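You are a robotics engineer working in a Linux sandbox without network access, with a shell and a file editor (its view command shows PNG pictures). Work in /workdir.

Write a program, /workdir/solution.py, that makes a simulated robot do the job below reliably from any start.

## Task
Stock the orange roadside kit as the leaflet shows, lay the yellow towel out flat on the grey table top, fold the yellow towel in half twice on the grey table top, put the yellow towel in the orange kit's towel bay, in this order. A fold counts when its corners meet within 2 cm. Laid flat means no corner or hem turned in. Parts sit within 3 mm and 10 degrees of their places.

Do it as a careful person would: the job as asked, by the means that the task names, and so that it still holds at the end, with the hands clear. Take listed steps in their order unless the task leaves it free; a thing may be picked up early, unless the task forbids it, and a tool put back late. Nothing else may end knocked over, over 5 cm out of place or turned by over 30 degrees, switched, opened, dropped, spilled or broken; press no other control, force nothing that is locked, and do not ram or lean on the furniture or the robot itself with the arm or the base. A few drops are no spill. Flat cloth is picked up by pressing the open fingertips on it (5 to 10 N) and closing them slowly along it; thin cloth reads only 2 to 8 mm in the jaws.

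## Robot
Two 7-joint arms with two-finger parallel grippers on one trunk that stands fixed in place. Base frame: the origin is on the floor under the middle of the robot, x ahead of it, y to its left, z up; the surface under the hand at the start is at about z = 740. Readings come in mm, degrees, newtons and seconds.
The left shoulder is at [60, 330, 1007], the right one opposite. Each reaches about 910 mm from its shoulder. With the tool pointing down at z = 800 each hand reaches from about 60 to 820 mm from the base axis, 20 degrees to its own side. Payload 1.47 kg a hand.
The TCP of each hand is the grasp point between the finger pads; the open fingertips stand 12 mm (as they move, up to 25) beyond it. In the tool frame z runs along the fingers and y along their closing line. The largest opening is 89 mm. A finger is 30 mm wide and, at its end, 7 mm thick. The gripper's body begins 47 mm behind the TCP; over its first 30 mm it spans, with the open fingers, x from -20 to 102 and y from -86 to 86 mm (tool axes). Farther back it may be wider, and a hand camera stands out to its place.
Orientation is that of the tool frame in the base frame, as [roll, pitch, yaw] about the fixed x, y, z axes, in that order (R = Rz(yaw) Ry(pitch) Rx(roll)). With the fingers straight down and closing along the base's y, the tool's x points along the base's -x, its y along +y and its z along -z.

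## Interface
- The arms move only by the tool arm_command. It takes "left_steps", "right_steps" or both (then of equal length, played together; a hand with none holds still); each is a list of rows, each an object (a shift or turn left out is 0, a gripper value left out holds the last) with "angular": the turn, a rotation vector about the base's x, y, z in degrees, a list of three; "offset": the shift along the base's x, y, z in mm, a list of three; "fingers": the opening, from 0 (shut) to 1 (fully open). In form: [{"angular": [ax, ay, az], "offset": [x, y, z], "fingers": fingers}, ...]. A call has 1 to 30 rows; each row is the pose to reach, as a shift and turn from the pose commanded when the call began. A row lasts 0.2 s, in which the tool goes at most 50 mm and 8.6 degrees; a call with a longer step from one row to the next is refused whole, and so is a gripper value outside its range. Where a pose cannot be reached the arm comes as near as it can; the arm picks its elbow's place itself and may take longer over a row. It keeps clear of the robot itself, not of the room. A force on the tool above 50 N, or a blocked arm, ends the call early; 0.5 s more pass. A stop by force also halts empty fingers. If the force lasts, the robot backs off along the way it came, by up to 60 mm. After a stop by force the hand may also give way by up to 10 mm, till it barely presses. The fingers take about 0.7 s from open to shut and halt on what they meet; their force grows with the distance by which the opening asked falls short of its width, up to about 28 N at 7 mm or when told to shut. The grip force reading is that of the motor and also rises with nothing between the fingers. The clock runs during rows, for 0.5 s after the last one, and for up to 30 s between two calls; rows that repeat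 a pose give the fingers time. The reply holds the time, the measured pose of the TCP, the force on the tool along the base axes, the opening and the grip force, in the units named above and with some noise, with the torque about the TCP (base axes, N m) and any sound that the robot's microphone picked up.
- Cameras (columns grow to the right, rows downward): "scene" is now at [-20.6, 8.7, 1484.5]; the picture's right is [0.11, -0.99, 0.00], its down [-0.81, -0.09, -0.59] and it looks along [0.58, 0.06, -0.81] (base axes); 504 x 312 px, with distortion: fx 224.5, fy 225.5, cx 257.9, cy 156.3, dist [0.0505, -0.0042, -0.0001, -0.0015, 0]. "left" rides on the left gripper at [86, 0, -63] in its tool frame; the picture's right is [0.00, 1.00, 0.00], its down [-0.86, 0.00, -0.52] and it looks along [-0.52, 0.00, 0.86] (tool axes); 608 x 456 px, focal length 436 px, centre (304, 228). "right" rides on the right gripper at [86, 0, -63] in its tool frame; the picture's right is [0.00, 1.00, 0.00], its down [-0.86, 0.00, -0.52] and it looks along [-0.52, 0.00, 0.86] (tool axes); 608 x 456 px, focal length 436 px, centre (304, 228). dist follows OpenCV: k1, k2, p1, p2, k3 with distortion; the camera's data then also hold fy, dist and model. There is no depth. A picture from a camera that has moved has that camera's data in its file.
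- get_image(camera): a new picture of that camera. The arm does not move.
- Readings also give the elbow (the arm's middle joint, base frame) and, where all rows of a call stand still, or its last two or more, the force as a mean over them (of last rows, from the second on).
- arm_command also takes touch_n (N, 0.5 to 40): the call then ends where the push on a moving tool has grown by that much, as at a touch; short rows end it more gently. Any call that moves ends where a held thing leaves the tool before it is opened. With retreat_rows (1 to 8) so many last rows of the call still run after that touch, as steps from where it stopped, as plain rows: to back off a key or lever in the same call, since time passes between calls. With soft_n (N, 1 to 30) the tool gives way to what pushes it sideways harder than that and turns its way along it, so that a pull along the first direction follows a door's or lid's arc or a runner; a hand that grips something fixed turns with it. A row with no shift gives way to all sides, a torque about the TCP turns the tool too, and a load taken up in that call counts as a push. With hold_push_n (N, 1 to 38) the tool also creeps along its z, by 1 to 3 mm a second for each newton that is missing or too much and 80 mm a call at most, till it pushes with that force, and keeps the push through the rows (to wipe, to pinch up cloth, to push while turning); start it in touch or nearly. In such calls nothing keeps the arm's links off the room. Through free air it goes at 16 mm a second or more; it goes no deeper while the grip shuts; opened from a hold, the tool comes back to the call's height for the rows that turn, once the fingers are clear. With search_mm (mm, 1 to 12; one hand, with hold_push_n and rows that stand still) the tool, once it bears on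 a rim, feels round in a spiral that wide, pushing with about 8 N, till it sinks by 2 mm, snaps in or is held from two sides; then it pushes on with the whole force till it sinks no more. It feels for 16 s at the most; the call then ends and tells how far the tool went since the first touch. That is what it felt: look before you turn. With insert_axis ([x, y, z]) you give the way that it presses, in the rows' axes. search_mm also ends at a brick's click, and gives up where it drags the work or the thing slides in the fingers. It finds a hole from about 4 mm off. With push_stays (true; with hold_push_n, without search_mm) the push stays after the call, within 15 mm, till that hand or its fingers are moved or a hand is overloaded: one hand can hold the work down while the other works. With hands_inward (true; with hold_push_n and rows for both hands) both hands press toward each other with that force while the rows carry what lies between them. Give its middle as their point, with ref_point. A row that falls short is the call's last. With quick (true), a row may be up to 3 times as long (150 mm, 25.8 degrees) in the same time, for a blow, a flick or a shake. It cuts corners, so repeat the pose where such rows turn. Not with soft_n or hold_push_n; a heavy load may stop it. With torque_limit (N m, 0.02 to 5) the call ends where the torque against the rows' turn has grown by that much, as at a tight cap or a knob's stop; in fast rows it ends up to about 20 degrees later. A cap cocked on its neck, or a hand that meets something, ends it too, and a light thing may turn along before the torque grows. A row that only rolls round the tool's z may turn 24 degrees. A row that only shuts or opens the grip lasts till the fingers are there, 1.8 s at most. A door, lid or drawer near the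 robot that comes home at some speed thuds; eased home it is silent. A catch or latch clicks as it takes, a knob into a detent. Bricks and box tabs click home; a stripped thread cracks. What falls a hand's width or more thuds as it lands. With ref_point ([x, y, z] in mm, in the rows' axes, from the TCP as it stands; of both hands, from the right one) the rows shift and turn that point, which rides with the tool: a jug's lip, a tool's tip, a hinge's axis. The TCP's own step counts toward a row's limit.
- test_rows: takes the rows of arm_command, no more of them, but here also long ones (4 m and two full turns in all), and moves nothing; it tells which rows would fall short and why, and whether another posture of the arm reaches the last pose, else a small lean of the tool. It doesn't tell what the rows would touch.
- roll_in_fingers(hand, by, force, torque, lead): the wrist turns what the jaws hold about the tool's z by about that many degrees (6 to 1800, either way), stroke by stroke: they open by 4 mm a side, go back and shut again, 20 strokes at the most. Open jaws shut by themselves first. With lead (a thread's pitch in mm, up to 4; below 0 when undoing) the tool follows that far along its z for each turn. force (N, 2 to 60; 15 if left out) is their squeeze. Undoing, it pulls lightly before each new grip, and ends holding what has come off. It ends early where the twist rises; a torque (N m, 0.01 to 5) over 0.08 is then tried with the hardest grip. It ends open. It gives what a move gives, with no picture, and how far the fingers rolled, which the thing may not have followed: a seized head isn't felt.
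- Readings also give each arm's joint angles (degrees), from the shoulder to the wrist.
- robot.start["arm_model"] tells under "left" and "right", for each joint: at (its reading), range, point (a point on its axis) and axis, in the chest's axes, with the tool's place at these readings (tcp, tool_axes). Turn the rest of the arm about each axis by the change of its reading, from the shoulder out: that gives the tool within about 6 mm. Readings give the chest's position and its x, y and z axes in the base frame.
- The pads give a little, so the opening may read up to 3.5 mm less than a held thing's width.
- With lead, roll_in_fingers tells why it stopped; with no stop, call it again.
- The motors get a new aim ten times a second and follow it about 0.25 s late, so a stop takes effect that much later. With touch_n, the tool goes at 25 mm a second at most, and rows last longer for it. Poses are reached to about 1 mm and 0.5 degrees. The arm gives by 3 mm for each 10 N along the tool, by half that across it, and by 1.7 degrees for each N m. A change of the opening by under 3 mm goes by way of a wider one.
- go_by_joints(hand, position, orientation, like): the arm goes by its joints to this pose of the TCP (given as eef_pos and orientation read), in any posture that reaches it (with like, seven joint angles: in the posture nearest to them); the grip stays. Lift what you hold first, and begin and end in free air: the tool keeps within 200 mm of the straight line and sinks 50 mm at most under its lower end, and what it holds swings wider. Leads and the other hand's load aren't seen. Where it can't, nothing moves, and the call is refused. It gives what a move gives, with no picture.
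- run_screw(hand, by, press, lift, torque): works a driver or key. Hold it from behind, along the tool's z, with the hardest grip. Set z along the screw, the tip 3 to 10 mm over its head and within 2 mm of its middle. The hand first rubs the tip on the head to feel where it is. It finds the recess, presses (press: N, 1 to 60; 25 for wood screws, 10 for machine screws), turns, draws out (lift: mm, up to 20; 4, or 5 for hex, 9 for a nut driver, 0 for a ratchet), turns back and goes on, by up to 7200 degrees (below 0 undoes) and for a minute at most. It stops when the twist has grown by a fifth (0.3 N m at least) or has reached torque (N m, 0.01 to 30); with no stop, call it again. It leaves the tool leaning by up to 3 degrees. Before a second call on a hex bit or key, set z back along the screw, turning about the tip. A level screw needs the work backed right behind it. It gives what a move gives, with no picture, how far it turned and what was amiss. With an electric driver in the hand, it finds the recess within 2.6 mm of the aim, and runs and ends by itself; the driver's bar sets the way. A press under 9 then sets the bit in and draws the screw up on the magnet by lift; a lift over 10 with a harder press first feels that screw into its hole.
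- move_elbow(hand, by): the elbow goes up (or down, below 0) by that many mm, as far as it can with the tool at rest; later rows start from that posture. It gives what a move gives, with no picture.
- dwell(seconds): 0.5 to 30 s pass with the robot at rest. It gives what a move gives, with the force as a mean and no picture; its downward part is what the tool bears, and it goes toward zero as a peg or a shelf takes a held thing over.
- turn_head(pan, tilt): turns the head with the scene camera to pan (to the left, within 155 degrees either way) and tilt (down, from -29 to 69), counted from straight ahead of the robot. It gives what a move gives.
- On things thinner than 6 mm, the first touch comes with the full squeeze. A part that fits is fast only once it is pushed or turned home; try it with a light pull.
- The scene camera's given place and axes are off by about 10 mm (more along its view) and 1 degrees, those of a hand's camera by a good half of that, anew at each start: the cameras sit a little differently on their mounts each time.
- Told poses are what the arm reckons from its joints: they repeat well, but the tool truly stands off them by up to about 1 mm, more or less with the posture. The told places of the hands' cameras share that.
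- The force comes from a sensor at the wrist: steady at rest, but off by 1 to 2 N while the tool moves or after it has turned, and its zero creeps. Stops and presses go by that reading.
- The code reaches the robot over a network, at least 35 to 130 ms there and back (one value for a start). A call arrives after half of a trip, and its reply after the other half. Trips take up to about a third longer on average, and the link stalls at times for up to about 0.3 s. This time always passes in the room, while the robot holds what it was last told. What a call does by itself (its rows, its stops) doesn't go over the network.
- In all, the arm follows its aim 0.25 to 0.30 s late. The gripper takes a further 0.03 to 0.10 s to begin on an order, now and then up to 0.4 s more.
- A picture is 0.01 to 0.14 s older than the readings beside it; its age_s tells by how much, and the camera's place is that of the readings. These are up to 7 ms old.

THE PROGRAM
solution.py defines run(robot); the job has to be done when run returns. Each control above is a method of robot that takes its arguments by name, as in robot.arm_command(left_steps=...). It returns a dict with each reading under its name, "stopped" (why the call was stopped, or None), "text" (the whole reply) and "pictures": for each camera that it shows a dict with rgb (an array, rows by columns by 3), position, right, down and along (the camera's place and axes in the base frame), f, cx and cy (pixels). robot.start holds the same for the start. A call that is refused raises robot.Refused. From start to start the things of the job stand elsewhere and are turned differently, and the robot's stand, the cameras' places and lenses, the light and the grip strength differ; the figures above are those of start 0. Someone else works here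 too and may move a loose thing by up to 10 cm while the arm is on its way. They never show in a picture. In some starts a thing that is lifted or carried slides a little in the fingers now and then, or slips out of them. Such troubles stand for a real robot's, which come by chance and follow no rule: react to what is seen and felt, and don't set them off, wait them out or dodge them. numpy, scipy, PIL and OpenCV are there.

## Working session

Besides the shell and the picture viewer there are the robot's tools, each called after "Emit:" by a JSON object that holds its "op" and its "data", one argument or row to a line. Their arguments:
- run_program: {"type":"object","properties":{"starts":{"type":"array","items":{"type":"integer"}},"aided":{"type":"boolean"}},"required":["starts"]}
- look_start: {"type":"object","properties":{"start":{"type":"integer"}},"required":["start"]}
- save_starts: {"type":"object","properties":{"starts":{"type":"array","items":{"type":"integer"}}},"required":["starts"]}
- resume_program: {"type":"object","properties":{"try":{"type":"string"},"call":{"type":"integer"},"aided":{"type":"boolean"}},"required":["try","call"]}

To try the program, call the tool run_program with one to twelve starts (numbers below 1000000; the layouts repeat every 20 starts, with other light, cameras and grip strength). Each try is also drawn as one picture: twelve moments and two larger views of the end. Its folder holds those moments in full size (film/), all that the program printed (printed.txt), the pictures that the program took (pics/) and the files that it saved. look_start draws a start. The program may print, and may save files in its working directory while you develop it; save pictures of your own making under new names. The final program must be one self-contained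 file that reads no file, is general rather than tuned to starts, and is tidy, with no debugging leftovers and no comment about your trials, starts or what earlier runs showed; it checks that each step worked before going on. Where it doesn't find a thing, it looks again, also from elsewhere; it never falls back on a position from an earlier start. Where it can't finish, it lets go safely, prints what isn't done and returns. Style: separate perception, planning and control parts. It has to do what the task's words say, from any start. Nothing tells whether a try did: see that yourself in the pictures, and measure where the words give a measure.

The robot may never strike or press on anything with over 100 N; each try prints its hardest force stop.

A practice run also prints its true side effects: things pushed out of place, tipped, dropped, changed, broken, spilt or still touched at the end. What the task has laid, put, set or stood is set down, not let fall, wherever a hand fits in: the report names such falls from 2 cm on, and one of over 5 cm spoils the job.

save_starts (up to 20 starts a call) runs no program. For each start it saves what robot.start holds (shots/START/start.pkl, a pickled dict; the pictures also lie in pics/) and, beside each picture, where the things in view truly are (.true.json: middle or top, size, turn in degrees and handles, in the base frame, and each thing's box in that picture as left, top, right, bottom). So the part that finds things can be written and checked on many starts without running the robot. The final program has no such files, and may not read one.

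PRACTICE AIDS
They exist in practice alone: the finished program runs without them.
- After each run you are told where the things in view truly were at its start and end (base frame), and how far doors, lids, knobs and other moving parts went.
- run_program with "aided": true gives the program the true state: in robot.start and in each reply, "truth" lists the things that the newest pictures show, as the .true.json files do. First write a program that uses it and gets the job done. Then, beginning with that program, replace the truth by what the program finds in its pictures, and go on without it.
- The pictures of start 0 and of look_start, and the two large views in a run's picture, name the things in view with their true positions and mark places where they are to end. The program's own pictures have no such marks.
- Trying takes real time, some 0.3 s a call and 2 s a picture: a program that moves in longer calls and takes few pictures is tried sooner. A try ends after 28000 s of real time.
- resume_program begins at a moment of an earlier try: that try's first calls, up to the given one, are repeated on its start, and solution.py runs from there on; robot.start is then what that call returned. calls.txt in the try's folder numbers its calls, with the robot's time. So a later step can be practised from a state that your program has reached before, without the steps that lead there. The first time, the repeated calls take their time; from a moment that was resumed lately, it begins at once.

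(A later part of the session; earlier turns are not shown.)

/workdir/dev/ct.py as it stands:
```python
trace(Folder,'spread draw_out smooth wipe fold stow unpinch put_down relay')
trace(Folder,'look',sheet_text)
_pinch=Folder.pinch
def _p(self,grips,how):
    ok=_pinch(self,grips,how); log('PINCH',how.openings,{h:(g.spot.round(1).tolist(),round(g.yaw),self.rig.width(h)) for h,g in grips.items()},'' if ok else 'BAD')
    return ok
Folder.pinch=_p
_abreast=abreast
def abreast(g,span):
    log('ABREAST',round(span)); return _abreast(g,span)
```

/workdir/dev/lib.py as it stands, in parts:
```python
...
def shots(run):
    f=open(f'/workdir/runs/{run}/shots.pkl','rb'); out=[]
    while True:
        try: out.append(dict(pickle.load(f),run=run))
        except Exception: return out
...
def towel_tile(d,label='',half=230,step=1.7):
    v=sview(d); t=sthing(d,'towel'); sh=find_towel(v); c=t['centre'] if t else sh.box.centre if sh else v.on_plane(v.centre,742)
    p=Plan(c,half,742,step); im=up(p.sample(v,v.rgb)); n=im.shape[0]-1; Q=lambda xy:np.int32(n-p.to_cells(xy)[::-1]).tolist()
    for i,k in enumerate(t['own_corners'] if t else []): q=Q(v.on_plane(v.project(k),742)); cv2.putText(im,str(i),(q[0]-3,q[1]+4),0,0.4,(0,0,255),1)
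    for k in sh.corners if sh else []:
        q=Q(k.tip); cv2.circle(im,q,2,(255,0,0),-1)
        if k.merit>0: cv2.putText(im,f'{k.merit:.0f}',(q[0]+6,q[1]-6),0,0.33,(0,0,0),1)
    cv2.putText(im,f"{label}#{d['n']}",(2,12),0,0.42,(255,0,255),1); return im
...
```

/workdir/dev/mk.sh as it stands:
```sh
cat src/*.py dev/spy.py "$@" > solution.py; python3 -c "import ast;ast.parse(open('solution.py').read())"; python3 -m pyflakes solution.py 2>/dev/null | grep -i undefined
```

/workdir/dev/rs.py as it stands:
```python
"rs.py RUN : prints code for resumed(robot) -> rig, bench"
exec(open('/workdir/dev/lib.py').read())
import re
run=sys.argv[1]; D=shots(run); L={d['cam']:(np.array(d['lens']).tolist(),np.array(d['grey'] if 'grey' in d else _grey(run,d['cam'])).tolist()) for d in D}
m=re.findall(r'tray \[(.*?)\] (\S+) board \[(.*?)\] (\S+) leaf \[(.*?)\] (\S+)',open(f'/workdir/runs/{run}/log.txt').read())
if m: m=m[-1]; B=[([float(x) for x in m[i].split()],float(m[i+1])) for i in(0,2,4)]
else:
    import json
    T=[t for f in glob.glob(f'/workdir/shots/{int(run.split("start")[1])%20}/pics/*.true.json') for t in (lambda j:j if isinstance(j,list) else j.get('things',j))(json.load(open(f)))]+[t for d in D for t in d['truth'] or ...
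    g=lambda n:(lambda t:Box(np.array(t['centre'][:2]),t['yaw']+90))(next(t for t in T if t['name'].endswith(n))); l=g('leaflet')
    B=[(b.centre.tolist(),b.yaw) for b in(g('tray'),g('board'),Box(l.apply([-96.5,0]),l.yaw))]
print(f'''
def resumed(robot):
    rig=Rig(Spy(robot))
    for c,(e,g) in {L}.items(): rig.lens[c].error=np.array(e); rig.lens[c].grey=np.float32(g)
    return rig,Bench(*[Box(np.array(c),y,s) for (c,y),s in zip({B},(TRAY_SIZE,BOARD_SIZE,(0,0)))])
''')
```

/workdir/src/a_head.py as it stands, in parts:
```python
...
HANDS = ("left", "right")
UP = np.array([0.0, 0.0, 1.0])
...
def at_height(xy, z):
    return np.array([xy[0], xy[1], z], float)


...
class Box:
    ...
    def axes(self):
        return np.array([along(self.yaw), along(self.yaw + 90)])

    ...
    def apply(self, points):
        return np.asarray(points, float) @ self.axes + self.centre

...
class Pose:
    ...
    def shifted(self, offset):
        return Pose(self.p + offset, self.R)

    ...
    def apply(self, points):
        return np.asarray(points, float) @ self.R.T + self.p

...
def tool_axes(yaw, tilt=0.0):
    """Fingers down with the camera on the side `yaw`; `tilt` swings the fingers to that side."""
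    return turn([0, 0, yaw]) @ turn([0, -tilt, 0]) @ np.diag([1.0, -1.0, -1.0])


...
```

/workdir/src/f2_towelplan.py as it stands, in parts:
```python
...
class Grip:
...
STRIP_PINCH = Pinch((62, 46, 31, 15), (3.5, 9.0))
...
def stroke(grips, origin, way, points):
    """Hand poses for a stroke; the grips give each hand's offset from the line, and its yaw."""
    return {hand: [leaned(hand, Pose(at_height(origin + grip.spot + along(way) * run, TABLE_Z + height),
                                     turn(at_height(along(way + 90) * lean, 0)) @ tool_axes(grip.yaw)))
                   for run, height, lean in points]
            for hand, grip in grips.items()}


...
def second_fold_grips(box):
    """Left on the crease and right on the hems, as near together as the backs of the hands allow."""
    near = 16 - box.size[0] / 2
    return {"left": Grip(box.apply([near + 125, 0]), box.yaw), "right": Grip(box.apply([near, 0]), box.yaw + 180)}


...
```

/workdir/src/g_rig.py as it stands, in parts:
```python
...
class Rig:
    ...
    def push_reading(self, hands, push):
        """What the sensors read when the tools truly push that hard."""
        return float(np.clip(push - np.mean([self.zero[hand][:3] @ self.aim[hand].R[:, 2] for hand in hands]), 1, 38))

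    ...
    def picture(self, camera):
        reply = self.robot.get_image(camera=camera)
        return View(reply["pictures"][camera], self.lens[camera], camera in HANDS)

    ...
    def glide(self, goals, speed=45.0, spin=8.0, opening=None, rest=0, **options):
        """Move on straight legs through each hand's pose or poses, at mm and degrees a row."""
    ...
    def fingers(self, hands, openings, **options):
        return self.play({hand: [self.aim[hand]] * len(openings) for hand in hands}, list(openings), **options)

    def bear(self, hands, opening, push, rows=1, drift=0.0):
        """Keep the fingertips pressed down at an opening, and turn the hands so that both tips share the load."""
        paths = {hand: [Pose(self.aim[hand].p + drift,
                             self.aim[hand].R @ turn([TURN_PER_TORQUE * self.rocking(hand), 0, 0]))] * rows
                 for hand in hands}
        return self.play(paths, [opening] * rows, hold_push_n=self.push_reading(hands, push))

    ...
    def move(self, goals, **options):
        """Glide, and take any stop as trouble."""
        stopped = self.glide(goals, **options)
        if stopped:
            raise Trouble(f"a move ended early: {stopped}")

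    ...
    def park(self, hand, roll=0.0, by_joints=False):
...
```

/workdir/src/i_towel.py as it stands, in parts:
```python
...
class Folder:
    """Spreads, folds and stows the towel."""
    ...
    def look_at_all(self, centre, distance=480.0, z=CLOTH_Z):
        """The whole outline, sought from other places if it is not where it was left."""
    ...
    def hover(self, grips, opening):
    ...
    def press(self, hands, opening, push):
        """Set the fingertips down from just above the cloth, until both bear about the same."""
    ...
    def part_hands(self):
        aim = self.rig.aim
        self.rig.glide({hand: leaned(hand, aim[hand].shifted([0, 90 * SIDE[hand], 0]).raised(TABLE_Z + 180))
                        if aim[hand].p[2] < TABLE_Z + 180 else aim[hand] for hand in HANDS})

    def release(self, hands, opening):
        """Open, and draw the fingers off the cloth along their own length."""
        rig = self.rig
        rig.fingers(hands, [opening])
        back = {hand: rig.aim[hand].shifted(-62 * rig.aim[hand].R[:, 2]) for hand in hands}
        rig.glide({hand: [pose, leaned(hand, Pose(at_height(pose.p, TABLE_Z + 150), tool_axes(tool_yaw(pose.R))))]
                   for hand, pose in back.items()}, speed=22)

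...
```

```bash
cd /workdir; ls runs | awk -F_ '{print $1}' | uniq -c | tr '\n' ' '; grep -n "BAY_\|TRAY_SIZE\|BOARD_SIZE\|LEAFLET_S\|RIM_Z" src/c1_scene.py | head; grep -h "PINCH (62" runs/*/log.txt | sed 's/.*left/left/' | cut -c1-120 | wc -l; grep "PINCH (62" runs/*/log.txt | sed 's/runs.//; s/.log.txt:PINCH (62, 46, 31, 15)//' | cut -c1-140
```

```text
      1 002       1 003      10 004       3 005       3 006       1 007       4 008       4 009       1 010       1 011       1 012       1 013       1 014       1 015       1 016       1 017       1 018       1 019       1 020       1 021       1 022       1 023       1 024      12 025       1 026       1 027      10 028       1 029       1 030       8 031       1 032       1 033       1 034       1 035      12 036       3 037       4 038       8 039 5:BAY_Z, BOARD_Z, FOAM_Z, RIM_Z = TABLE_Z + np.array([4.0, 9.0, 15.0, 20.0])
6:HOLE_DEPTH = FOAM_Z - BAY_Z
7:TRAY_SIZE, BAY_SIZE, BOARD_SIZE = np.array([(336.0, 216.0), (196.0, 204.0), (300.0, 170.0)])
8:BAY_MIDDLE, FOAM_MIDDLE = np.array([(-65.0, 0.0), (100.0, 0.0)])
9:LEAFLET_SIZE, LEAFLET_SLOPE = np.array([305.0, 420.0]), 60.0
60:TRAY_RIM = Pattern("orange", np.hstack([border(Box(np.zeros(2), 0, TRAY_SIZE).corners, 14, RIM_Z),
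62:BOARD = Pattern("wood", border(Box(np.zeros(2), 0, BOARD_SIZE).corners, 10, BOARD_Z))
63:LEAFLET = Pattern("orange", np.hstack([border(picture, 8, TABLE_Z + 2, LEAFLET_SLOPE) for picture in LEAFLET_PICTURES]))
12
027_start10 {'left': ([496.4, -71.0], -3, 4.8), 'right': ([371.5, -65.4], 177, 4.8)} 
031_start10 {'left': ([514.3, -65.5], 0, 4.4), 'right': ([389.3, -64.7], 180, 3.7)} 
031_start30 {'left': ([513.6, -63.5], 0, 4.9), 'right': ([388.6, -64.5], 180, 2.3)} BAD
031_start30 {'left': ([514.1, -66.2], 0, 4.3), 'right': ([389.1, -67.2], 180, 9.5)} BAD
031_start30 {'left': ([511.9, -63.7], -1, 3.6), 'right': ([386.9, -61.5], 179, 4.3)} 
031_start35 {'left': ([464.6, -65.3], 0, 5.1), 'right': ([339.6, -65.9], 180, 5.9)} 
031_start6 {'left': ([565.3, 34.8], 1, 4.0), 'right': ([440.3, 32.3], 181, 7.2)} 
039_start147 {'left': ([447.7, 39.0], 1, 3.6), 'right': ([322.7, 37.7], 181, 7.1)} 
039_start152 {'left': ([514.1, -10.1], 0, 2.7), 'right': ([389.1, -10.6], 180, 2.4)} BAD
039_start152 {'left': ([512.7, -9.7], -2, 2.7), 'right': ([387.7, -6.1], 178, 13.5)} BAD
039_start158 {'left': ([461.7, 88.5], 1, 2.8), 'right': ([336.8, 86.5], 181, 2.3)} BAD
039_start158 {'left': ([462.8, 86.8], -1, 4.4), 'right': ([337.9, 89.7], 179, 6.0)} 
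```

```bash
cd /workdir && for r in 029 030 031 032 033 034 035 039; do echo == $r; python3 dev/cl.py $r 2>/dev/null | grep F1 | sed 's/:.*F1/: F1/' | cut -c1-220; done; cat src/e_reach.py
```

```text
== 029
== 030
== 031
6: F1 [0,3][0,-1] p62(l4.0,r7.2) F2 <12> dx5 dy11 dz4 p80(l4.0) ST <25> dx8 dy24 dz4 283.4s/806
10: F1 [0,-7][-5,-2] p62(l4.4,r3.7) F2 <19> dx13 dy14 dz4 p80(l3.7) ST <27> dx9 dy26 dz7 282.8s/812
26: F1 [-2,2][-3,1] [TIMEUP] 400.9s/1097
30: F1 [-2,-5][-7,-2] p62(l4.9,r2.3)! p62(l4.3,r9.5)! p62(l3.6,r4.3) F2 <25> dx19 dy12 dz23 p80(l3.6) ST <32> dx11 dy31 dz12 384.3s/1093
35: F1 [-3,4][-2,-2] p62(l5.1,r5.9) F2 <14> dx6 dy13 dz4 p80(l4.3) ST <26> dx6 dy25 dz5 349.9s/1062
== 032
== 033
== 034
== 035
== 039
147: F1 [-2,-1][-3,2] p62(l3.6,r7.1) STOP#580(stopped in row 4 (left) F2 <10> dx5 dy8 dz4 p44(l5.2) ST <9> dx6 dy5 dz4 [The job is done.] 1059.6s/2119
152: F1 [-2,-5][-2,-2] p62(l2.7,r2.4)! p62(l2.7,r13.5)! [Setback: a pinch has rumpled the towel.] [TIMEUP] 1101.6s/2129
158: F1 [-2,-2][1,-2] p62(l2.8,r2.3)! p62(l4.4,r6.0) [TIMEUP] 1101.7s/2187
# =============================================================================
# Planning: reach
# =============================================================================

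FULL_OPENING, FINGER_WIDTH = 89.0, 30.0
SIDE = {"left": 1.0, "right": -1.0}
OTHER = {"left": "right", "right": "left"}
SHOULDER = {hand: np.array([60.0, 330.0 * side, 1007.0]) for hand, side in SIDE.items()}
UPPER_ARM, FOREARM, FOREARM_DROOP = 297.7, 351.2, 12.75
WRIST_BEHIND, WRIST_ASIDE = 247.0, 76.0
CAMERA_PLACE = np.array([86.0, 0.0, -63.0])
CAMERA_SIGHT = unit([-0.517, 0.0, 0.856])


def tip_length(opening):
    """How far the fingertips stand beyond the TCP."""
    return float(np.interp(opening, (0, 34, 52, 70, 85, 89), (25.6, 25.0, 23.0, 19.2, 13.7, 12.0)))


def azimuth(hand, p):
    return heading(np.asarray(p)[:2] - SHOULDER[hand][:2])


@dataclass
class Posture:
    """An elbow-up arm: how much farther it could stretch, and how far its wrist is bent and rolled."""
    elbow: np.ndarray
    wrist: np.ndarray
    slack: float
    bend: float
    roll: float

    @property
    def span(self):
        return UPPER_ARM + FOREARM - self.slack


def posture(hand, pose):
    shoulder, pointing = SHOULDER[hand], pose.R[:, 2]
    flange = pose.p - WRIST_BEHIND * pointing
    outward = at_height(along(azimuth(hand, flange)), 0)
    aside = natural = unit(np.cross(pointing, np.cross(UP, outward)))
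    for _ in range(4):
        wrist = flange - WRIST_ASIDE * aside
        span = norm(wrist - shoulder)
        cosine = (span ** 2 + FOREARM ** 2 - UPPER_ARM ** 2) / (2 * span * FOREARM)
        slope = math.degrees(math.asin((wrist - shoulder)[2] / span) - math.acos(np.clip(cosine, -1, 1)))
        outward = at_height(along(azimuth(hand, wrist)), 0)
        forearm = along(slope - FOREARM_DROOP) @ [outward, UP]
        sideways = forearm - pointing * (forearm @ pointing)
        way = 1.0 if sideways @ natural > -0.3 * norm(sideways) else -1.0
        aside = unit(way * sideways + 0.1 * natural)
    elbow = wrist - FOREARM * (along(slope) @ [outward, UP])
    return Posture(elbow, wrist, UPPER_ARM + FOREARM - span, way * angle_between(forearm, pointing),
                   heading(aside @ pose.R))


def easy_joints(hand, pose):
    """Rough joint angles of the elbow-up posture for a pose."""
    arm = posture(hand, pose)
    swing = azimuth(hand, arm.wrist)
    upper = arm.elbow - SHOULDER[hand]
    lean = math.degrees(math.atan2(upper[:2] @ along(swing), upper[2]))
    return [-SIDE[hand] * swing, lean - 10, 0.0, angle_between(upper, arm.wrist - arm.elbow) + 23, 0.0,
            arm.bend, SIDE[hand] * wrap(tool_yaw(pose.R) - swing)]


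def leaned(hand, pose, slack=25.0):
    """The pose with the fingers swung outward just as far as the arm's length asks."""
    axis = np.cross(at_height(along(azimuth(hand, pose.p)), 0), UP)
    for lean in range(0, 65, 4):
        trial = Pose(pose.p, turn(axis * lean) @ pose.R)
        if posture(hand, trial).slack > slack:
            break
    return trial


def viewing(point, yaw, tilt, distance):
    """The tool pose whose camera has the point in the middle of its picture."""
    axes = tool_axes(yaw, tilt)
    return Pose(np.asarray(point, float) - axes @ (CAMERA_SIGHT * distance + CAMERA_PLACE), axes)


def wrist_roll(hand, xy, yaw):
    return wrap(yaw - azimuth(hand, xy))


def footprint(xy, yaw):
    """The outline of a hand with its camera, seen from above."""
    return np.float32(Box(xy, yaw).apply([(-62, -88), (60, -88), (125, -45), (125, 45), (60, 88), (-62, 88)]))
```

```bash
cd /workdir && cat dev/c1.py; python3 dev/rs.py 031_start30 > /tmp/rs30.py; cat /tmp/rs30.py; cat > /tmp/e.py <<'EOF'
def _exp(robot):
    rig,bench=resumed(robot); F=Folder(rig,bench)
    sheet=F.look_at_all(bench.middle,430)
    grips=second_fold_grips(sheet.box); how=STRIP_PINCH
    F.hover(grips,62); F.press(grips,62,10)
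    for h in HANDS: rig.picture(h)
    for o in (46,31,15):
        rig.bear(grips,o,10)
        for h in HANDS: rig.picture(h)
    rig.fingers(grips,[0])
    rig.glide({h: rig.aim[h].shifted(20*UP) for h in grips},speed=10)
    for h in HANDS: rig.picture(h)
    rig.glide({h: rig.aim[h].shifted(40*UP) for h in grips},speed=10)
    for h in HANDS: rig.picture(h)
run=_exp
EOF
sh dev/mk.sh dev/ct.py /tmp/rs30.py /tmp/e.py; sed -n 115,124p runs/031_start30/calls.txt | cut -c1-100
```

```text
class FakeBench:
    def floor(s,xy): return 744 if outside_by(s.bay.corners,xy)<0 else 749 if outside_by(s.board.corners,xy)<0 else 740
    def clearance(s,*a): return 99
def run(robot):
    global HEM_PINCH,STRIP_PINCH,SECOND_FOLD,lies_folded
    S=Spy(robot); rig=Rig(S); tray=np.array(S.thing('tray')['centre'])
    k=int(robot.start['pictures']['scene']['rgb'].sum())%4; log('VARIANT',k)
    variant(k)
    lies_folded=lambda s,n:True
    for h in HANDS: rig.park(h,True)
    rig.picture('scene'); b=S.thing('board'); bo=np.array(b['centre']); f=tray+[100,0,5]
    V={h:[] for h in HANDS}
    for yaw,tilt,d in((0,20,340),(-60,0,260),(0,0,240),(70,20,280)):
        rig.glide({'left':viewing(f,yaw,tilt,d),'right':viewing(bo,-yaw,tilt,d)},speed=70,spin=16,rest=2)
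        for h in HANDS: V[h].append(rig.picture(h))
    log('CAL',calibrate(rig.lens['left'],V['left'],f,755),rig.lens['left'].error.round(2).tolist(),calibrate(rig.lens['right'],V['right'],bo,749),rig.lens['right'].error.round(2).tolist())
    B=FakeBench(); B.middle=tray[:2]+[-20,-320]; B.bay=Box(tray[:2]-[65,0],0,np.array([196,204.])); B.board=Box(bo[:2],0,np.array([300,170.]))
    F=Folder(rig,B)
    for t in range(3):
        try: F.stow(F.fold(F.fold(F.spread(),1),2)); break
        except Trouble as e:
            print(e); F.put_down()
            if S.last['time_s']>300: break

def resumed(robot):
    rig=Rig(Spy(robot))
    for c,(e,g) in {'scene': ([0.0, 0.0, 0.0, 0.0, 0.0, 0.0], [-0.11541271209716797, -0.09384918212890625]), 'left': ([-6.837680645256904, -4.783021199909648, 12.425157603945673, 0.7307374642055257, 0.15655621657747393, -0.05302494749217711], [-0.1054384708404541, -0.11101961135864258]), 'right': ([0.0, 0.0, 0.0, 0.0, 0.0, 0.0], [-0.1060786247253418, -0.10428571701049805])}.items(): rig.lens[c].error=np.array(e); rig.lens[c].grey=np.float32(g)
    return rig,Bench(*[Box(np.array(c),y,s) for (c,y),s in zip([([472.0, 255.0], 0.0), ([460.0, -355.0], 0.0), ([684.5146974174082, -173.68415722119786], 1.0)],(TRAY_SIZE,BOARD_SIZE,(0,0)))])

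115 199.2 s arm_command
116 200.6 s arm_command
117 202.3 s arm_command
118 204.6 s arm_command
119 204.7 s get_image
120 208.8 s go_by_joints
121 211.0 s arm_command
122 213.5 s arm_command
123 216.1 s arm_command
124 217.0 s arm_command
```

Emit:
{"op": "resume_program", "data": {
  "try": "031_start30",
  "call": 119,
  "aided": true
}}

```text
start 30: the program ran to its end; ended at 239 s after 29 calls; force stops 0; side effects: rk towel is still touched; picture: runs/040_start30/film.png
truly, at the start (base frame, mm): green grease pot middle [312.0, -256.0, 764.0], turned -8.0 degrees; red tape roll middle [522.0, -519.0, 749.0], turned 96.0 degrees; spare wheel bearing middle [620.0, -326.0, 756.0], turned -131.0 degrees; yellow paste bottle middle [604.0, -496.0, 774.0], turned 63.0 degrees; gold wheel nut middle [419.0, -475.0, 755.0], turned -121.0 degrees; gold wheel nut middle [431.0, -364.0, 764.0], turned -80.0 degrees; gold wheel nut middle [641.0, -217.0, 755.0], turned -47.0 degrees; blue penlight middle [371.0, -519.0, 778.0], turned 18.0 degrees; yellow towel middle [486.0, -63.0, 754.0], its own corners [[509.0, 43.0, 741.0], [605.0, -84.0, 741.0], [531.0, -170.0, 741.0], [427.0, -82.0, 741.0]], 38% lying open; grey table top top [620.0, -55.0, 740.0], turned -90.0 degrees; orange kit's towel bay top [407.0, 255.0, 744.0], turned -90.0 degrees; orange kit tray middle [472.0, 255.0, 750.0], turned -90.0 degrees; spares board middle [460.0, -355.0, 744.0], turned -90.0 degrees
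truly, at the end (base frame, mm): green grease pot middle [312.0, -256.0, 764.0], turned -8.0 degrees; red tape roll middle [522.0, -519.0, 749.0], turned 96.0 degrees; gold wheel nut middle [419.0, -475.0, 755.0], turned -121.0 degrees; gold wheel nut middle [431.0, -364.0, 764.0], turned -80.0 degrees; blue penlight middle [371.0, -519.0, 778.0], turned 18.0 degrees; yellow towel middle [442.0, -63.0, 758.0], its own corners [[386.0, 62.0, 741.0], [373.0, 44.0, 743.0], [373.0, -174.0, 744.0], [376.0, -172.0, 742.0]], 40% lying open; orange kit's towel bay top [407.0, 255.0, 744.0], turned -90.0 degrees; roadside kit leaflet middle [781.0, -172.0, 873.0], turned -89.0 degrees; spares board middle [460.0, -355.0, 744.0], turned -90.0 degrees; orange kit tray middle [472.0, 255.0, 750.0], turned -90.0 degrees
```

```bash
cd /workdir && python3 dev/pl.py 040_start30 5 40 | cut -c1-200; python3 - <<'EOF'
exec(open('/workdir/dev/lib.py').read())
D=shots('040_start30')
ims=[]
for h in ('right','left'):
    for d in [d for d in D[1:] if d['cam']==h]:
        im=d['pic']['rgb'][266:456,170:440].copy(); cv2.putText(im,f"{h} {d['n']}",(2,14),0,.5,(255,0,255),1); ims.append(cv2.resize(im,None,fx=1.4,fy=1.4))
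sheet(ims,3)
EOF
```

```text
  # 5 arm 214.1 16 l p[513.3,45.3,909.8] F[0.1,0.7,1.0] w61.6 r p[389.0,-176.4,909.7] F[-0.1,-0.1,0.4] w61.9  
  # 6 arm 216.5 19 l p[514.3,-63.7,849.9] F[-0.6,0.7,1.1] w61.6 r p[389.0,-65.6,849.5] F[-0.3,-0.3,0.3] w61.9  
  # 7 arm 218.5 24 l p[514.1,-63.6,771.1] F[-0.1,0.6,1.1] w61.6 r p[388.1,-65.4,770.5] F[0.1,-0.5,0.2] w61.9  
  # 8 arm 220.2 31 l p[513.9,-64.0,762.8] F[-0.4,0.9,2.2] w61.9 r p[388.4,-65.3,763.6] F[-0.3,-0.2,1.8] w61.9  
  # 9 arm 221.4 38 l p[514.8,-65.2,762.0] F[-1.6,1.8,9.5] w62.8 r p[388.9,-64.8,762.7] F[-2.6,-1.4,12.0] w63.2 hold_=10.7  
  # 10 arm 222.5 44 l p[514.8,-65.4,761.9] F[-2.1,2.6,11.7] w62.8 r p[388.8,-64.9,762.9] F[-1.2,-1.1,9.9] w63.2 hold_=10.7  
  # 11 arm 223.6 52 l p[514.8,-65.7,762.0] F[-1.3,1.0,9.7] w62.8 r p[389.1,-64.1,762.4] F[-2.3,-1.1,11.7] w63.5 hold_=10.6  
  # 12 get_image left 
  # 13 get_image right 
  # 14 arm 225.4 65 l p[516.2,-66.8,765.0] F[-0.6,1.0,13.9] w46.1 r p[390.7,-63.5,765.8] F[0.1,-1.0,16.0] w46.1 hold_=10.6  
  # 15 get_image left 
  # 16 get_image right 
  # 17 arm 227.2 77 l p[516.7,-65.9,766.4] F[0.0,0.7,13.6] w30.4 r p[391.4,-63.0,767.4] F[0.7,0.8,14.3] w29.2 hold_=10.6  
  # 18 get_image left 
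  # 19 get_image right 
  # 20 arm 228.8 90 l p[515.7,-66.2,766.9] F[-0.6,0.1,10.6] w12.4 r p[391.1,-64.1,767.6] F[1.4,0.3,9.7] w14.0 hold_=10.6  
  # 21 get_image left 
  # 22 get_image right 
  # 23 arm 234.8 139 l p[515.2,-65.8,766.4] F[-0.8,1.3,10.9] w4.9 r p[390.3,-63.5,767.3] F[0.6,0.7,9.7] w3.2  
  # 24 arm 236.7 152 l p[513.6,-63.8,779.9] F[-0.2,0.9,0.9] w4.9 r p[388.8,-65.2,783.1] F[-0.1,-0.3,0.5] w3.2  
  # 25 get_image left 
  # 26 get_image right 
  # 27 arm 238.7 167 l p[513.4,-64.1,820.5] F[0.1,1.0,1.0] w4.9 r p[388.7,-64.3,823.4] F[0.2,-0.1,0.1] w3.2  
  # 28 get_image left 
  # 29 get_image right 
```

View /tmp/m.png

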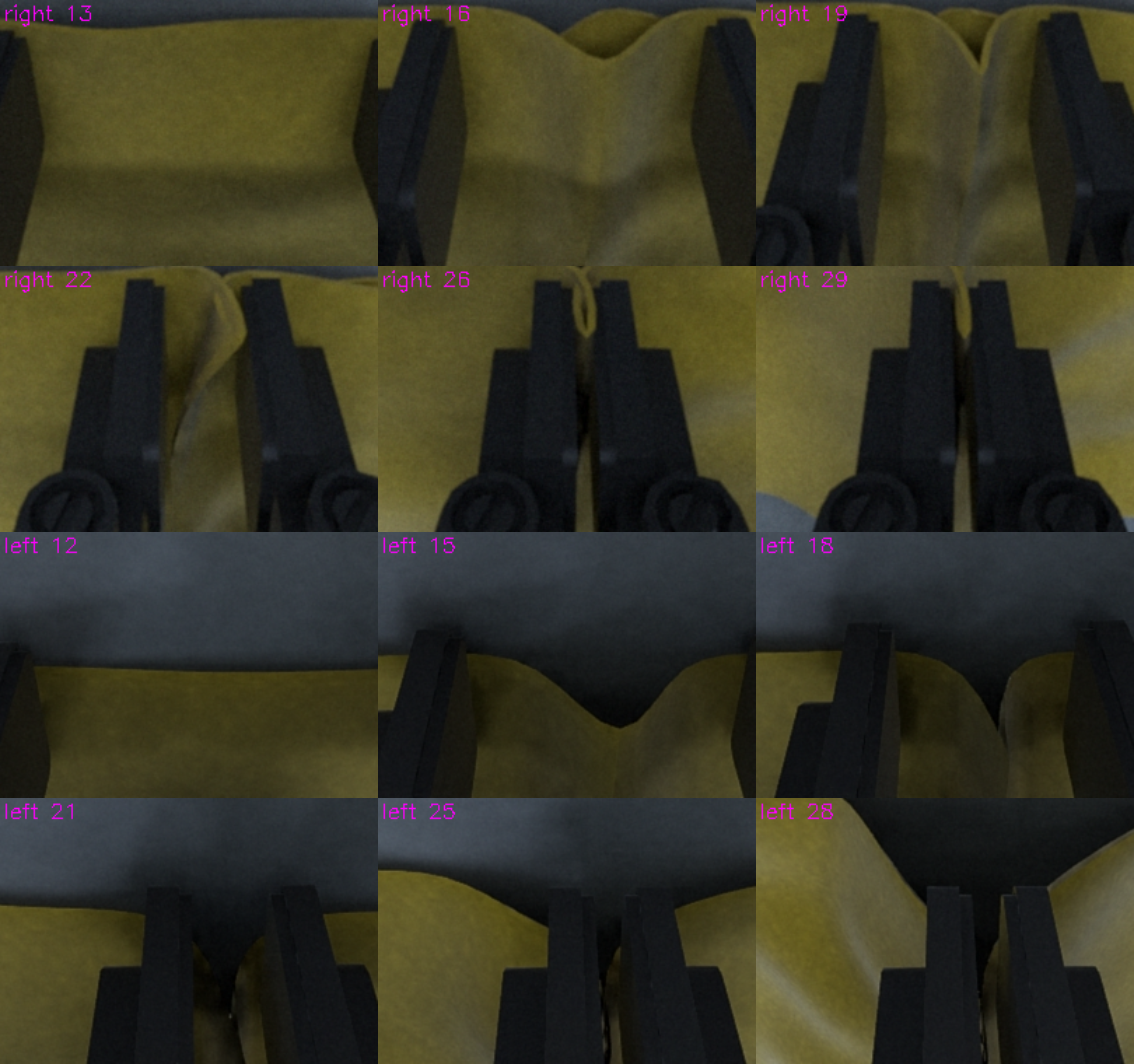

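```bash
cd /workdir && cat > /tmp/e0.py <<'EOF'
def endfold(robot,inner,ops,anchor,path,push=10):
    rig,bench=resumed(robot); F=Folder(rig,bench)
    sheet=F.look_at_all(bench.middle,430); box=sheet.box; L=box.size[1]/2
    y=L-inner+ops[0]/2
    grips={"left":Grip(box.apply([62.5,y]),box.yaw),"right":Grip(box.apply([-62.5,y]),box.yaw+180)}
    F.hover(grips,ops[0]); F.press(grips,ops[0],push)
    rig.picture('right')
    for a,o in zip(ops,ops[1:]):
        rig.bear(grips,o,push,drift=at_height(-box.axes[1]*(a-o)/2*anchor,0))
        rig.picture('right')
    rig.fingers(grips,[0])
    rig.glide({h: rig.aim[h].shifted(at_height(-box.axes[1]*3,20)) for h in grips},speed=10)
    for h in HANDS: rig.picture(h)
    G={"left":Grip(box.axes[0]*62.5,box.yaw),"right":Grip(-box.axes[0]*62.5,box.yaw+180)}
    rig.move(stroke(G,box.centre,box.yaw-90,path),speed=20)
    for h in HANDS: rig.picture(h)
    rig.picture('scene')
    F.release(HANDS,22); F.part_hands()
    F.look_at_all(box.apply([0,-70]),430)
EOF
cat > /tmp/e.py <<'EOF'
run=lambda r:endfold(r,28,(44,33,22,12),0,((-120,75,0),(-70,125,0),(0,140,5),(60,115,20),(105,70,35),(125,36,35)))
EOF
sh dev/mk.sh dev/ct.py /tmp/rs30.py /tmp/e0.py /tmp/e.py
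cat > dev/fv.py <<'EOF'
exec(open('/workdir/dev/lib.py').read())
ims=[]
for run in sys.argv[1:]:
    D=shots(run)
    for d in D[1:]:
        if d['stack'][-1:] and d['stack'][-1].startswith('look') or d['cam']=='scene': im=towel_tile(d,half=150,step=1.3)
        else:
            im=d['pic']['rgb'][226:456,170:440].copy(); cv2.putText(im,f"{d['cam']} {d['n']}",(2,14),0,.5,(255,0,255),1)
        ims.append(im)
sheet(ims,5)
EOF
```

```text
(no output)
```

Emit:
{"op": "resume_program", "data": {
  "try": "031_start30",
  "call": 119,
  "aided": true
}}

```text
start 30: the program ran to its end; ended at 261 s after 37 calls; force stops 0; side effects: none; picture: runs/041_start30/film.png
truly, at the start (base frame, mm): green grease pot middle [312.0, -256.0, 764.0], turned -8.0 degrees; red tape roll middle [522.0, -519.0, 749.0], turned 96.0 degrees; spare wheel bearing middle [620.0, -326.0, 756.0], turned -131.0 degrees; yellow paste bottle middle [604.0, -496.0, 774.0], turned 63.0 degrees; gold wheel nut middle [419.0, -475.0, 755.0], turned -121.0 degrees; gold wheel nut middle [431.0, -364.0, 764.0], turned -80.0 degrees; gold wheel nut middle [641.0, -217.0, 755.0], turned -47.0 degrees; blue penlight middle [371.0, -519.0, 778.0], turned 18.0 degrees; yellow towel middle [486.0, -63.0, 754.0], its own corners [[509.0, 43.0, 741.0], [605.0, -84.0, 741.0], [531.0, -170.0, 741.0], [427.0, -82.0, 741.0]], 38% lying open; grey table top top [620.0, -55.0, 740.0], turned -90.0 degrees; orange kit's towel bay top [407.0, 255.0, 744.0], turned -90.0 degrees; orange kit tray middle [472.0, 255.0, 750.0], turned -90.0 degrees; spares board middle [460.0, -355.0, 744.0], turned -90.0 degrees
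truly, at the end (base frame, mm): green grease pot middle [312.0, -256.0, 764.0], turned -8.0 degrees; red tape roll middle [522.0, -519.0, 749.0], turned 96.0 degrees; spare wheel bearing middle [620.0, -326.0, 756.0], turned -131.0 degrees; yellow paste bottle middle [604.0, -496.0, 774.0], turned 63.0 degrees; gold wheel nut middle [419.0, -475.0, 755.0], turned -121.0 degrees; gold wheel nut middle [431.0, -364.0, 764.0], turned -80.0 degrees; gold wheel nut middle [641.0, -217.0, 755.0], turned -47.0 degrees; blue penlight middle [371.0, -519.0, 778.0], turned 18.0 degrees; yellow towel middle [453.0, -129.0, 745.0], its own corners [[392.0, -197.0, 746.0], [385.0, -207.0, 742.0], [379.0, -187.0, 745.0], [381.0, -184.0, 742.0]], 27% lying open; grey table top top [620.0, -55.0, 740.0], turned -90.0 degrees; orange kit's towel bay top [407.0, 255.0, 744.0], turned -90.0 degrees; spares board middle [460.0, -355.0, 744.0], turned -90.0 degrees; roadside kit leaflet middle [781.0, -172.0, 873.0], turned -89.0 degrees
```

```bash
cd /workdir && python3 dev/pl.py 041_start30 7 40 | cut -c1-170 | grep -v get_im; grep -h "TOWEL\|SHEET" runs/041_start30/log.txt | cut -c1-130; python3 dev/fv.py 041_start30
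```

```text
  # 7 arm 218.0 24 l p[507.9,78.4,773.4] F[-0.3,0.8,0.9] w43.9 r p[383.4,77.4,773.6] F[0.1,-0.2,0.3] w43.9  
  # 8 arm 218.9 29 l p[508.8,78.4,766.2] F[0.0,0.9,3.0] w43.9 r p[383.7,77.8,766.4] F[-0.2,-0.2,1.0] w43.9  
  # 9 arm 220.2 36 l p[509.1,75.9,764.8] F[-1.7,-0.3,9.0] w44.8 r p[384.1,78.5,765.6] F[-0.7,-1.8,9.3] w44.8 hold_=10.6  
  # 10 arm 221.2 42 l p[509.0,75.5,764.6] F[-0.7,-1.0,9.4] w45.2 r p[384.1,78.7,765.5] F[-1.1,-2.1,11.4] w44.8 hold_=10.6  
  # 11 arm 222.3 48 l p[509.1,75.6,764.3] F[-1.6,-0.5,12.1] w45.2 r p[384.1,78.7,765.2] F[-0.3,-1.6,10.2] w44.8 hold_=10.6  
  # 12 arm 223.3 54 l p[509.1,75.6,764.4] F[-0.6,-0.4,10.1] w45.2 r p[384.0,78.7,764.5] F[-1.1,-2.5,11.4] w45.2 hold_=10.6  
  # 13 arm 224.4 60 l p[509.1,75.7,764.4] F[-1.2,0.8,11.9] w45.2 r p[384.0,78.7,764.5] F[-0.5,-1.7,9.9] w44.8 hold_=10.6  
  # 15 arm 226.0 71 l p[509.6,75.6,765.4] F[0.0,-0.8,11.9] w34.0 r p[384.4,78.8,765.8] F[-1.2,-3.1,12.7] w33.7 hold_=10.6  
  # 17 arm 227.6 85 l p[510.1,75.7,766.5] F[-1.4,0.5,14.4] w23.2 r p[385.4,78.8,766.6] F[0.1,-2.7,12.5] w23.6 hold_=10.6  
  # 19 arm 229.2 98 l p[509.8,76.7,767.2] F[-2.2,1.3,13.2] w11.5 r p[385.3,80.2,766.8] F[1.0,0.1,9.8] w12.4 hold_=10.6  
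  # 21 arm 235.0 135 l p[509.7,77.6,766.6] F[-2.8,3.1,13.8] w2.0 r p[385.6,79.7,766.6] F[1.4,-1.6,10.0] w4.3  
  # 22 arm 236.3 144 l p[507.9,75.3,781.3] F[-1.2,0.6,1.2] w2.0 r p[383.6,74.7,780.2] F[0.9,-0.3,0.1] w2.3  
  # 25 arm 241.5 182 l p[507.8,-186.6,778.6] F[2.7,-6.2,5.9] w2.0 r p[383.6,-187.6,776.0] F[-2.7,5.8,-0.8] w2.3  
  # 29 arm 243.1 197 l p[514.9,-186.5,776.3] F[5.4,-0.5,1.8] w22.0 r p[379.6,-188.0,774.6] F[-5.5,1.5,0.3] w21.6  
  # 30 arm 245.3 206 l p[494.3,-202.5,886.6] F[-6.1,12.3,-1.6] w22.0 r p[388.4,-229.6,893.9] F[5.8,-11.8,3.0] w21.6  
  # 31 arm 246.8 208 l p[494.4,-114.7,922.9] F[0.0,0.9,0.9] w22.0 r p[385.1,-315.9,918.8] F[-0.4,-0.3,0.1] w21.6  
  # 32 arm 248.2 210 r p[379.3,-520.2,1039.9] F[-0.3,-0.2,-0.1] w21.6  
  # 33 go_ 251.9 215 r p[380.2,-520.2,1039.7] F[0.2,-0.1,-0.1] w21.6  
> look:left:0:31:430
  # 34 arm 255.4 220 l p[381.0,518.7,1039.7] F[-0.1,0.2,0.0] w22.0  
  # 35 go_ 257.5 224 l p[380.0,519.6,1040.2] F[0.0,0.2,0.1] w22.0  
  # 36 arm 260.6 228 l p[407.5,-134.7,1071.9] F[0.9,0.9,1.3] w88.7  
< look:left:0:31:430 @ 37 SHEET c[ 453.7 -131.2] yaw -1.1 size[147.4 148. ] share 0.252 over 4.6 gaps[6.9 6.1 3.6 1.1] whole True
  # 3 get_image left TOWEL [[381, 87, 741], [374, 85, 743], [376, -212, 745], [378, -207, 743]] 0.51 752.0
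< look:left:0:31:430 @ 3 SHEET c[446.8 -64.5] yaw 0.5 size[147.8 297.1] share 0.509 over 1.7 gaps[ 2.6  2.  -0.8  1.6] whole True
  # 14 get_image right TOWEL [[381, 87, 742], [375, 85, 745], [376, -212, 745], [378, -207, 743]] 0.51 748.0
  # 16 get_image right TOWEL [[382, 92, 742], [375, 90, 745], [376, -208, 745], [378, -203, 743]] 0.52 748.0
  # 18 get_image right TOWEL [[383, 88, 742], [376, 88, 746], [375, -202, 745], [376, -198, 743]] 0.52 749.0
  # 20 get_image right TOWEL [[384, 84, 740], [378, 84, 749], [378, -198, 745], [379, -193, 743]] 0.5 759.0
  # 23 get_image left TOWEL [[383, 73, 754], [377, 74, 770], [380, -192, 745], [381, -188, 743]] 0.48 777.0
  # 24 get_image right TOWEL [[383, 73, 754], [377, 74, 770], [380, -192, 745], [381, -188, 743]] 0.48 777.0
  # 26 get_image left TOWEL [[383, -173, 755], [377, -182, 768], [381, -190, 743], [382, -186, 741]] 0.24 772.0
  # 27 get_image right TOWEL [[383, -173, 755], [377, -182, 768], [381, -190, 743], [382, -186, 741]] 0.24 771.0
  # 28 get_image scene TOWEL [[383, -173, 755], [377, -182, 768], [381, -190, 743], [382, -186, 741]] 0.24 772.0
  # 37 get_image left TOWEL [[392, -197, 746], [385, -207, 742], [379, -187, 745], [381, -184, 742]] 0.27 762.0
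< look:left:0:31:430 @ 37 SHEET c[ 453.7 -131.2] yaw -1.1 size[147.4 148. ] share 0.252 over 4.6 gaps[6.9 6.1 3.6 1.1] whole True
```

View /tmp/m.png

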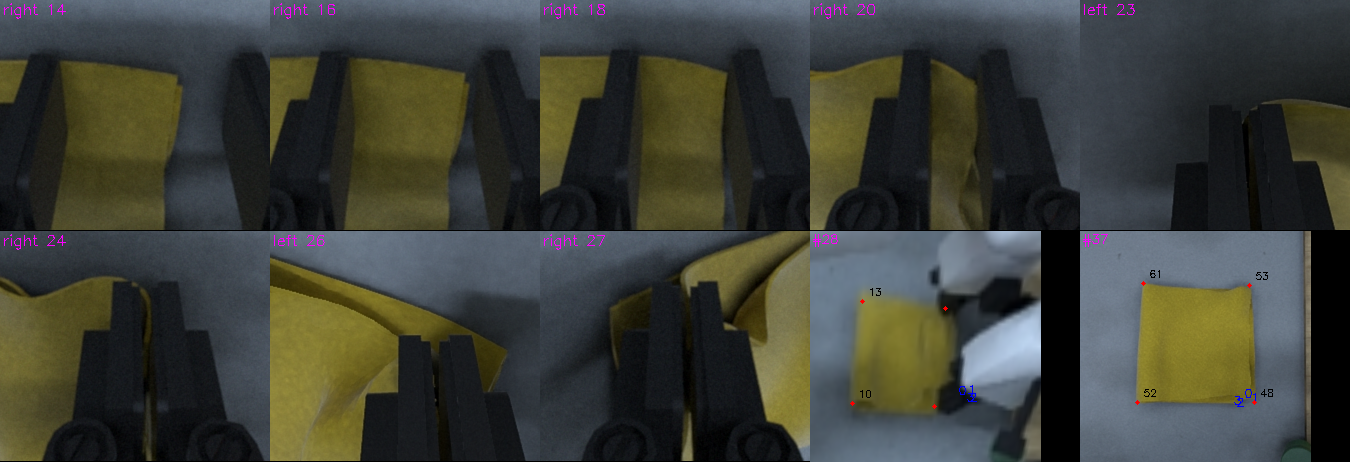

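```bash
cd /workdir && cat > /tmp/e0.py <<'EOF'
def gather(robot,trials):
    rig,bench=resumed(robot); F=Folder(rig,bench)
    sheet=F.look_at_all(bench.middle,430); box=sheet.box
    rig.park('left')
    for (x,y),ops,push,rows,tilt in trials:
        grips={"right":Grip(box.apply([x-box.size[0]/2,y]),box.yaw+180)}
        F.hover(grips,ops[0])
        if tilt: rig.glide({'right':Pose(rig.aim['right'].p,tool_axes(box.yaw+180,tilt))})
        F.press(grips,ops[0],push)
        for a,o in zip(ops,ops[1:]):
            if rows>1: rig.fingers(grips,np.linspace(a,o,rows+1)[1:],hold_push_n=rig.push_reading(grips,push))
            else: rig.bear(grips,o,push)
            rig.picture('right')
        for o in ops[-2::-1]: rig.bear(grips,o,push)
        rig.glide({h: rig.aim[h].shifted(30*UP) for h in grips},speed=10)
        rig.picture('right')
EOF
cat > /tmp/e.py <<'EOF'
run=lambda r:gather(r,[((16,0),(62,46,31),25,1,0),((16,0),(62,46,31),5,1,0),((8,0),(62,46,31),10,1,-6),((16,0),(62,46,31),10,4,0)])
EOF
sh dev/mk.sh dev/ct.py /tmp/rs30.py /tmp/e0.py /tmp/e.py; sed -i 's/sheet(ims,5)/sheet(ims,6)/; s/226:456,170:440/246:366,170:440/' dev/fv.py
```

```text
(no output)
```

Emit:
{"op": "resume_program", "data": {
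  "try": "031_start30",
  "call": 119,
  "aided": true
}}

```text
start 30: the program ran to its end; ended at 294 s after 62 calls; force stops 0; side effects: none; picture: runs/042_start30/film.png
truly, at the start (base frame, mm): green grease pot middle [312.0, -256.0, 764.0], turned -8.0 degrees; red tape roll middle [522.0, -519.0, 749.0], turned 96.0 degrees; spare wheel bearing middle [620.0, -326.0, 756.0], turned -131.0 degrees; yellow paste bottle middle [604.0, -496.0, 774.0], turned 63.0 degrees; gold wheel nut middle [419.0, -475.0, 755.0], turned -121.0 degrees; gold wheel nut middle [431.0, -364.0, 764.0], turned -80.0 degrees; gold wheel nut middle [641.0, -217.0, 755.0], turned -47.0 degrees; blue penlight middle [371.0, -519.0, 778.0], turned 18.0 degrees; yellow towel middle [486.0, -63.0, 754.0], its own corners [[509.0, 43.0, 741.0], [605.0, -84.0, 741.0], [531.0, -170.0, 741.0], [427.0, -82.0, 741.0]], 38% lying open; grey table top top [620.0, -55.0, 740.0], turned -90.0 degrees; orange kit's towel bay top [407.0, 255.0, 744.0], turned -90.0 degrees; orange kit tray middle [472.0, 255.0, 750.0], turned -90.0 degrees; spares board middle [460.0, -355.0, 744.0], turned -90.0 degrees
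truly, at the end (base frame, mm): green grease pot middle [312.0, -256.0, 764.0], turned -8.0 degrees; red tape roll middle [522.0, -519.0, 749.0], turned 96.0 degrees; spare wheel bearing middle [620.0, -326.0, 756.0], turned -131.0 degrees; gold wheel nut middle [419.0, -475.0, 755.0], turned -121.0 degrees; gold wheel nut middle [431.0, -364.0, 764.0], turned -80.0 degrees; gold wheel nut middle [641.0, -217.0, 755.0], turned -47.0 degrees; blue penlight middle [371.0, -519.0, 778.0], turned 18.0 degrees; yellow towel middle [438.0, -58.0, 745.0], its own corners [[368.0, 70.0, 741.0], [358.0, 54.0, 743.0], [363.0, -180.0, 745.0], [365.0, -175.0, 743.0]], 46% lying open; grey table top top [620.0, -55.0, 740.0], turned -90.0 degrees; orange kit's towel bay top [407.0, 255.0, 744.0], turned -90.0 degrees; spares board middle [460.0, -355.0, 744.0], turned -90.0 degrees; orange kit tray middle [472.0, 255.0, 750.0], turned -90.0 degrees; roadside kit leaflet middle [781.0, -172.0, 873.0], turned -89.0 degrees
```

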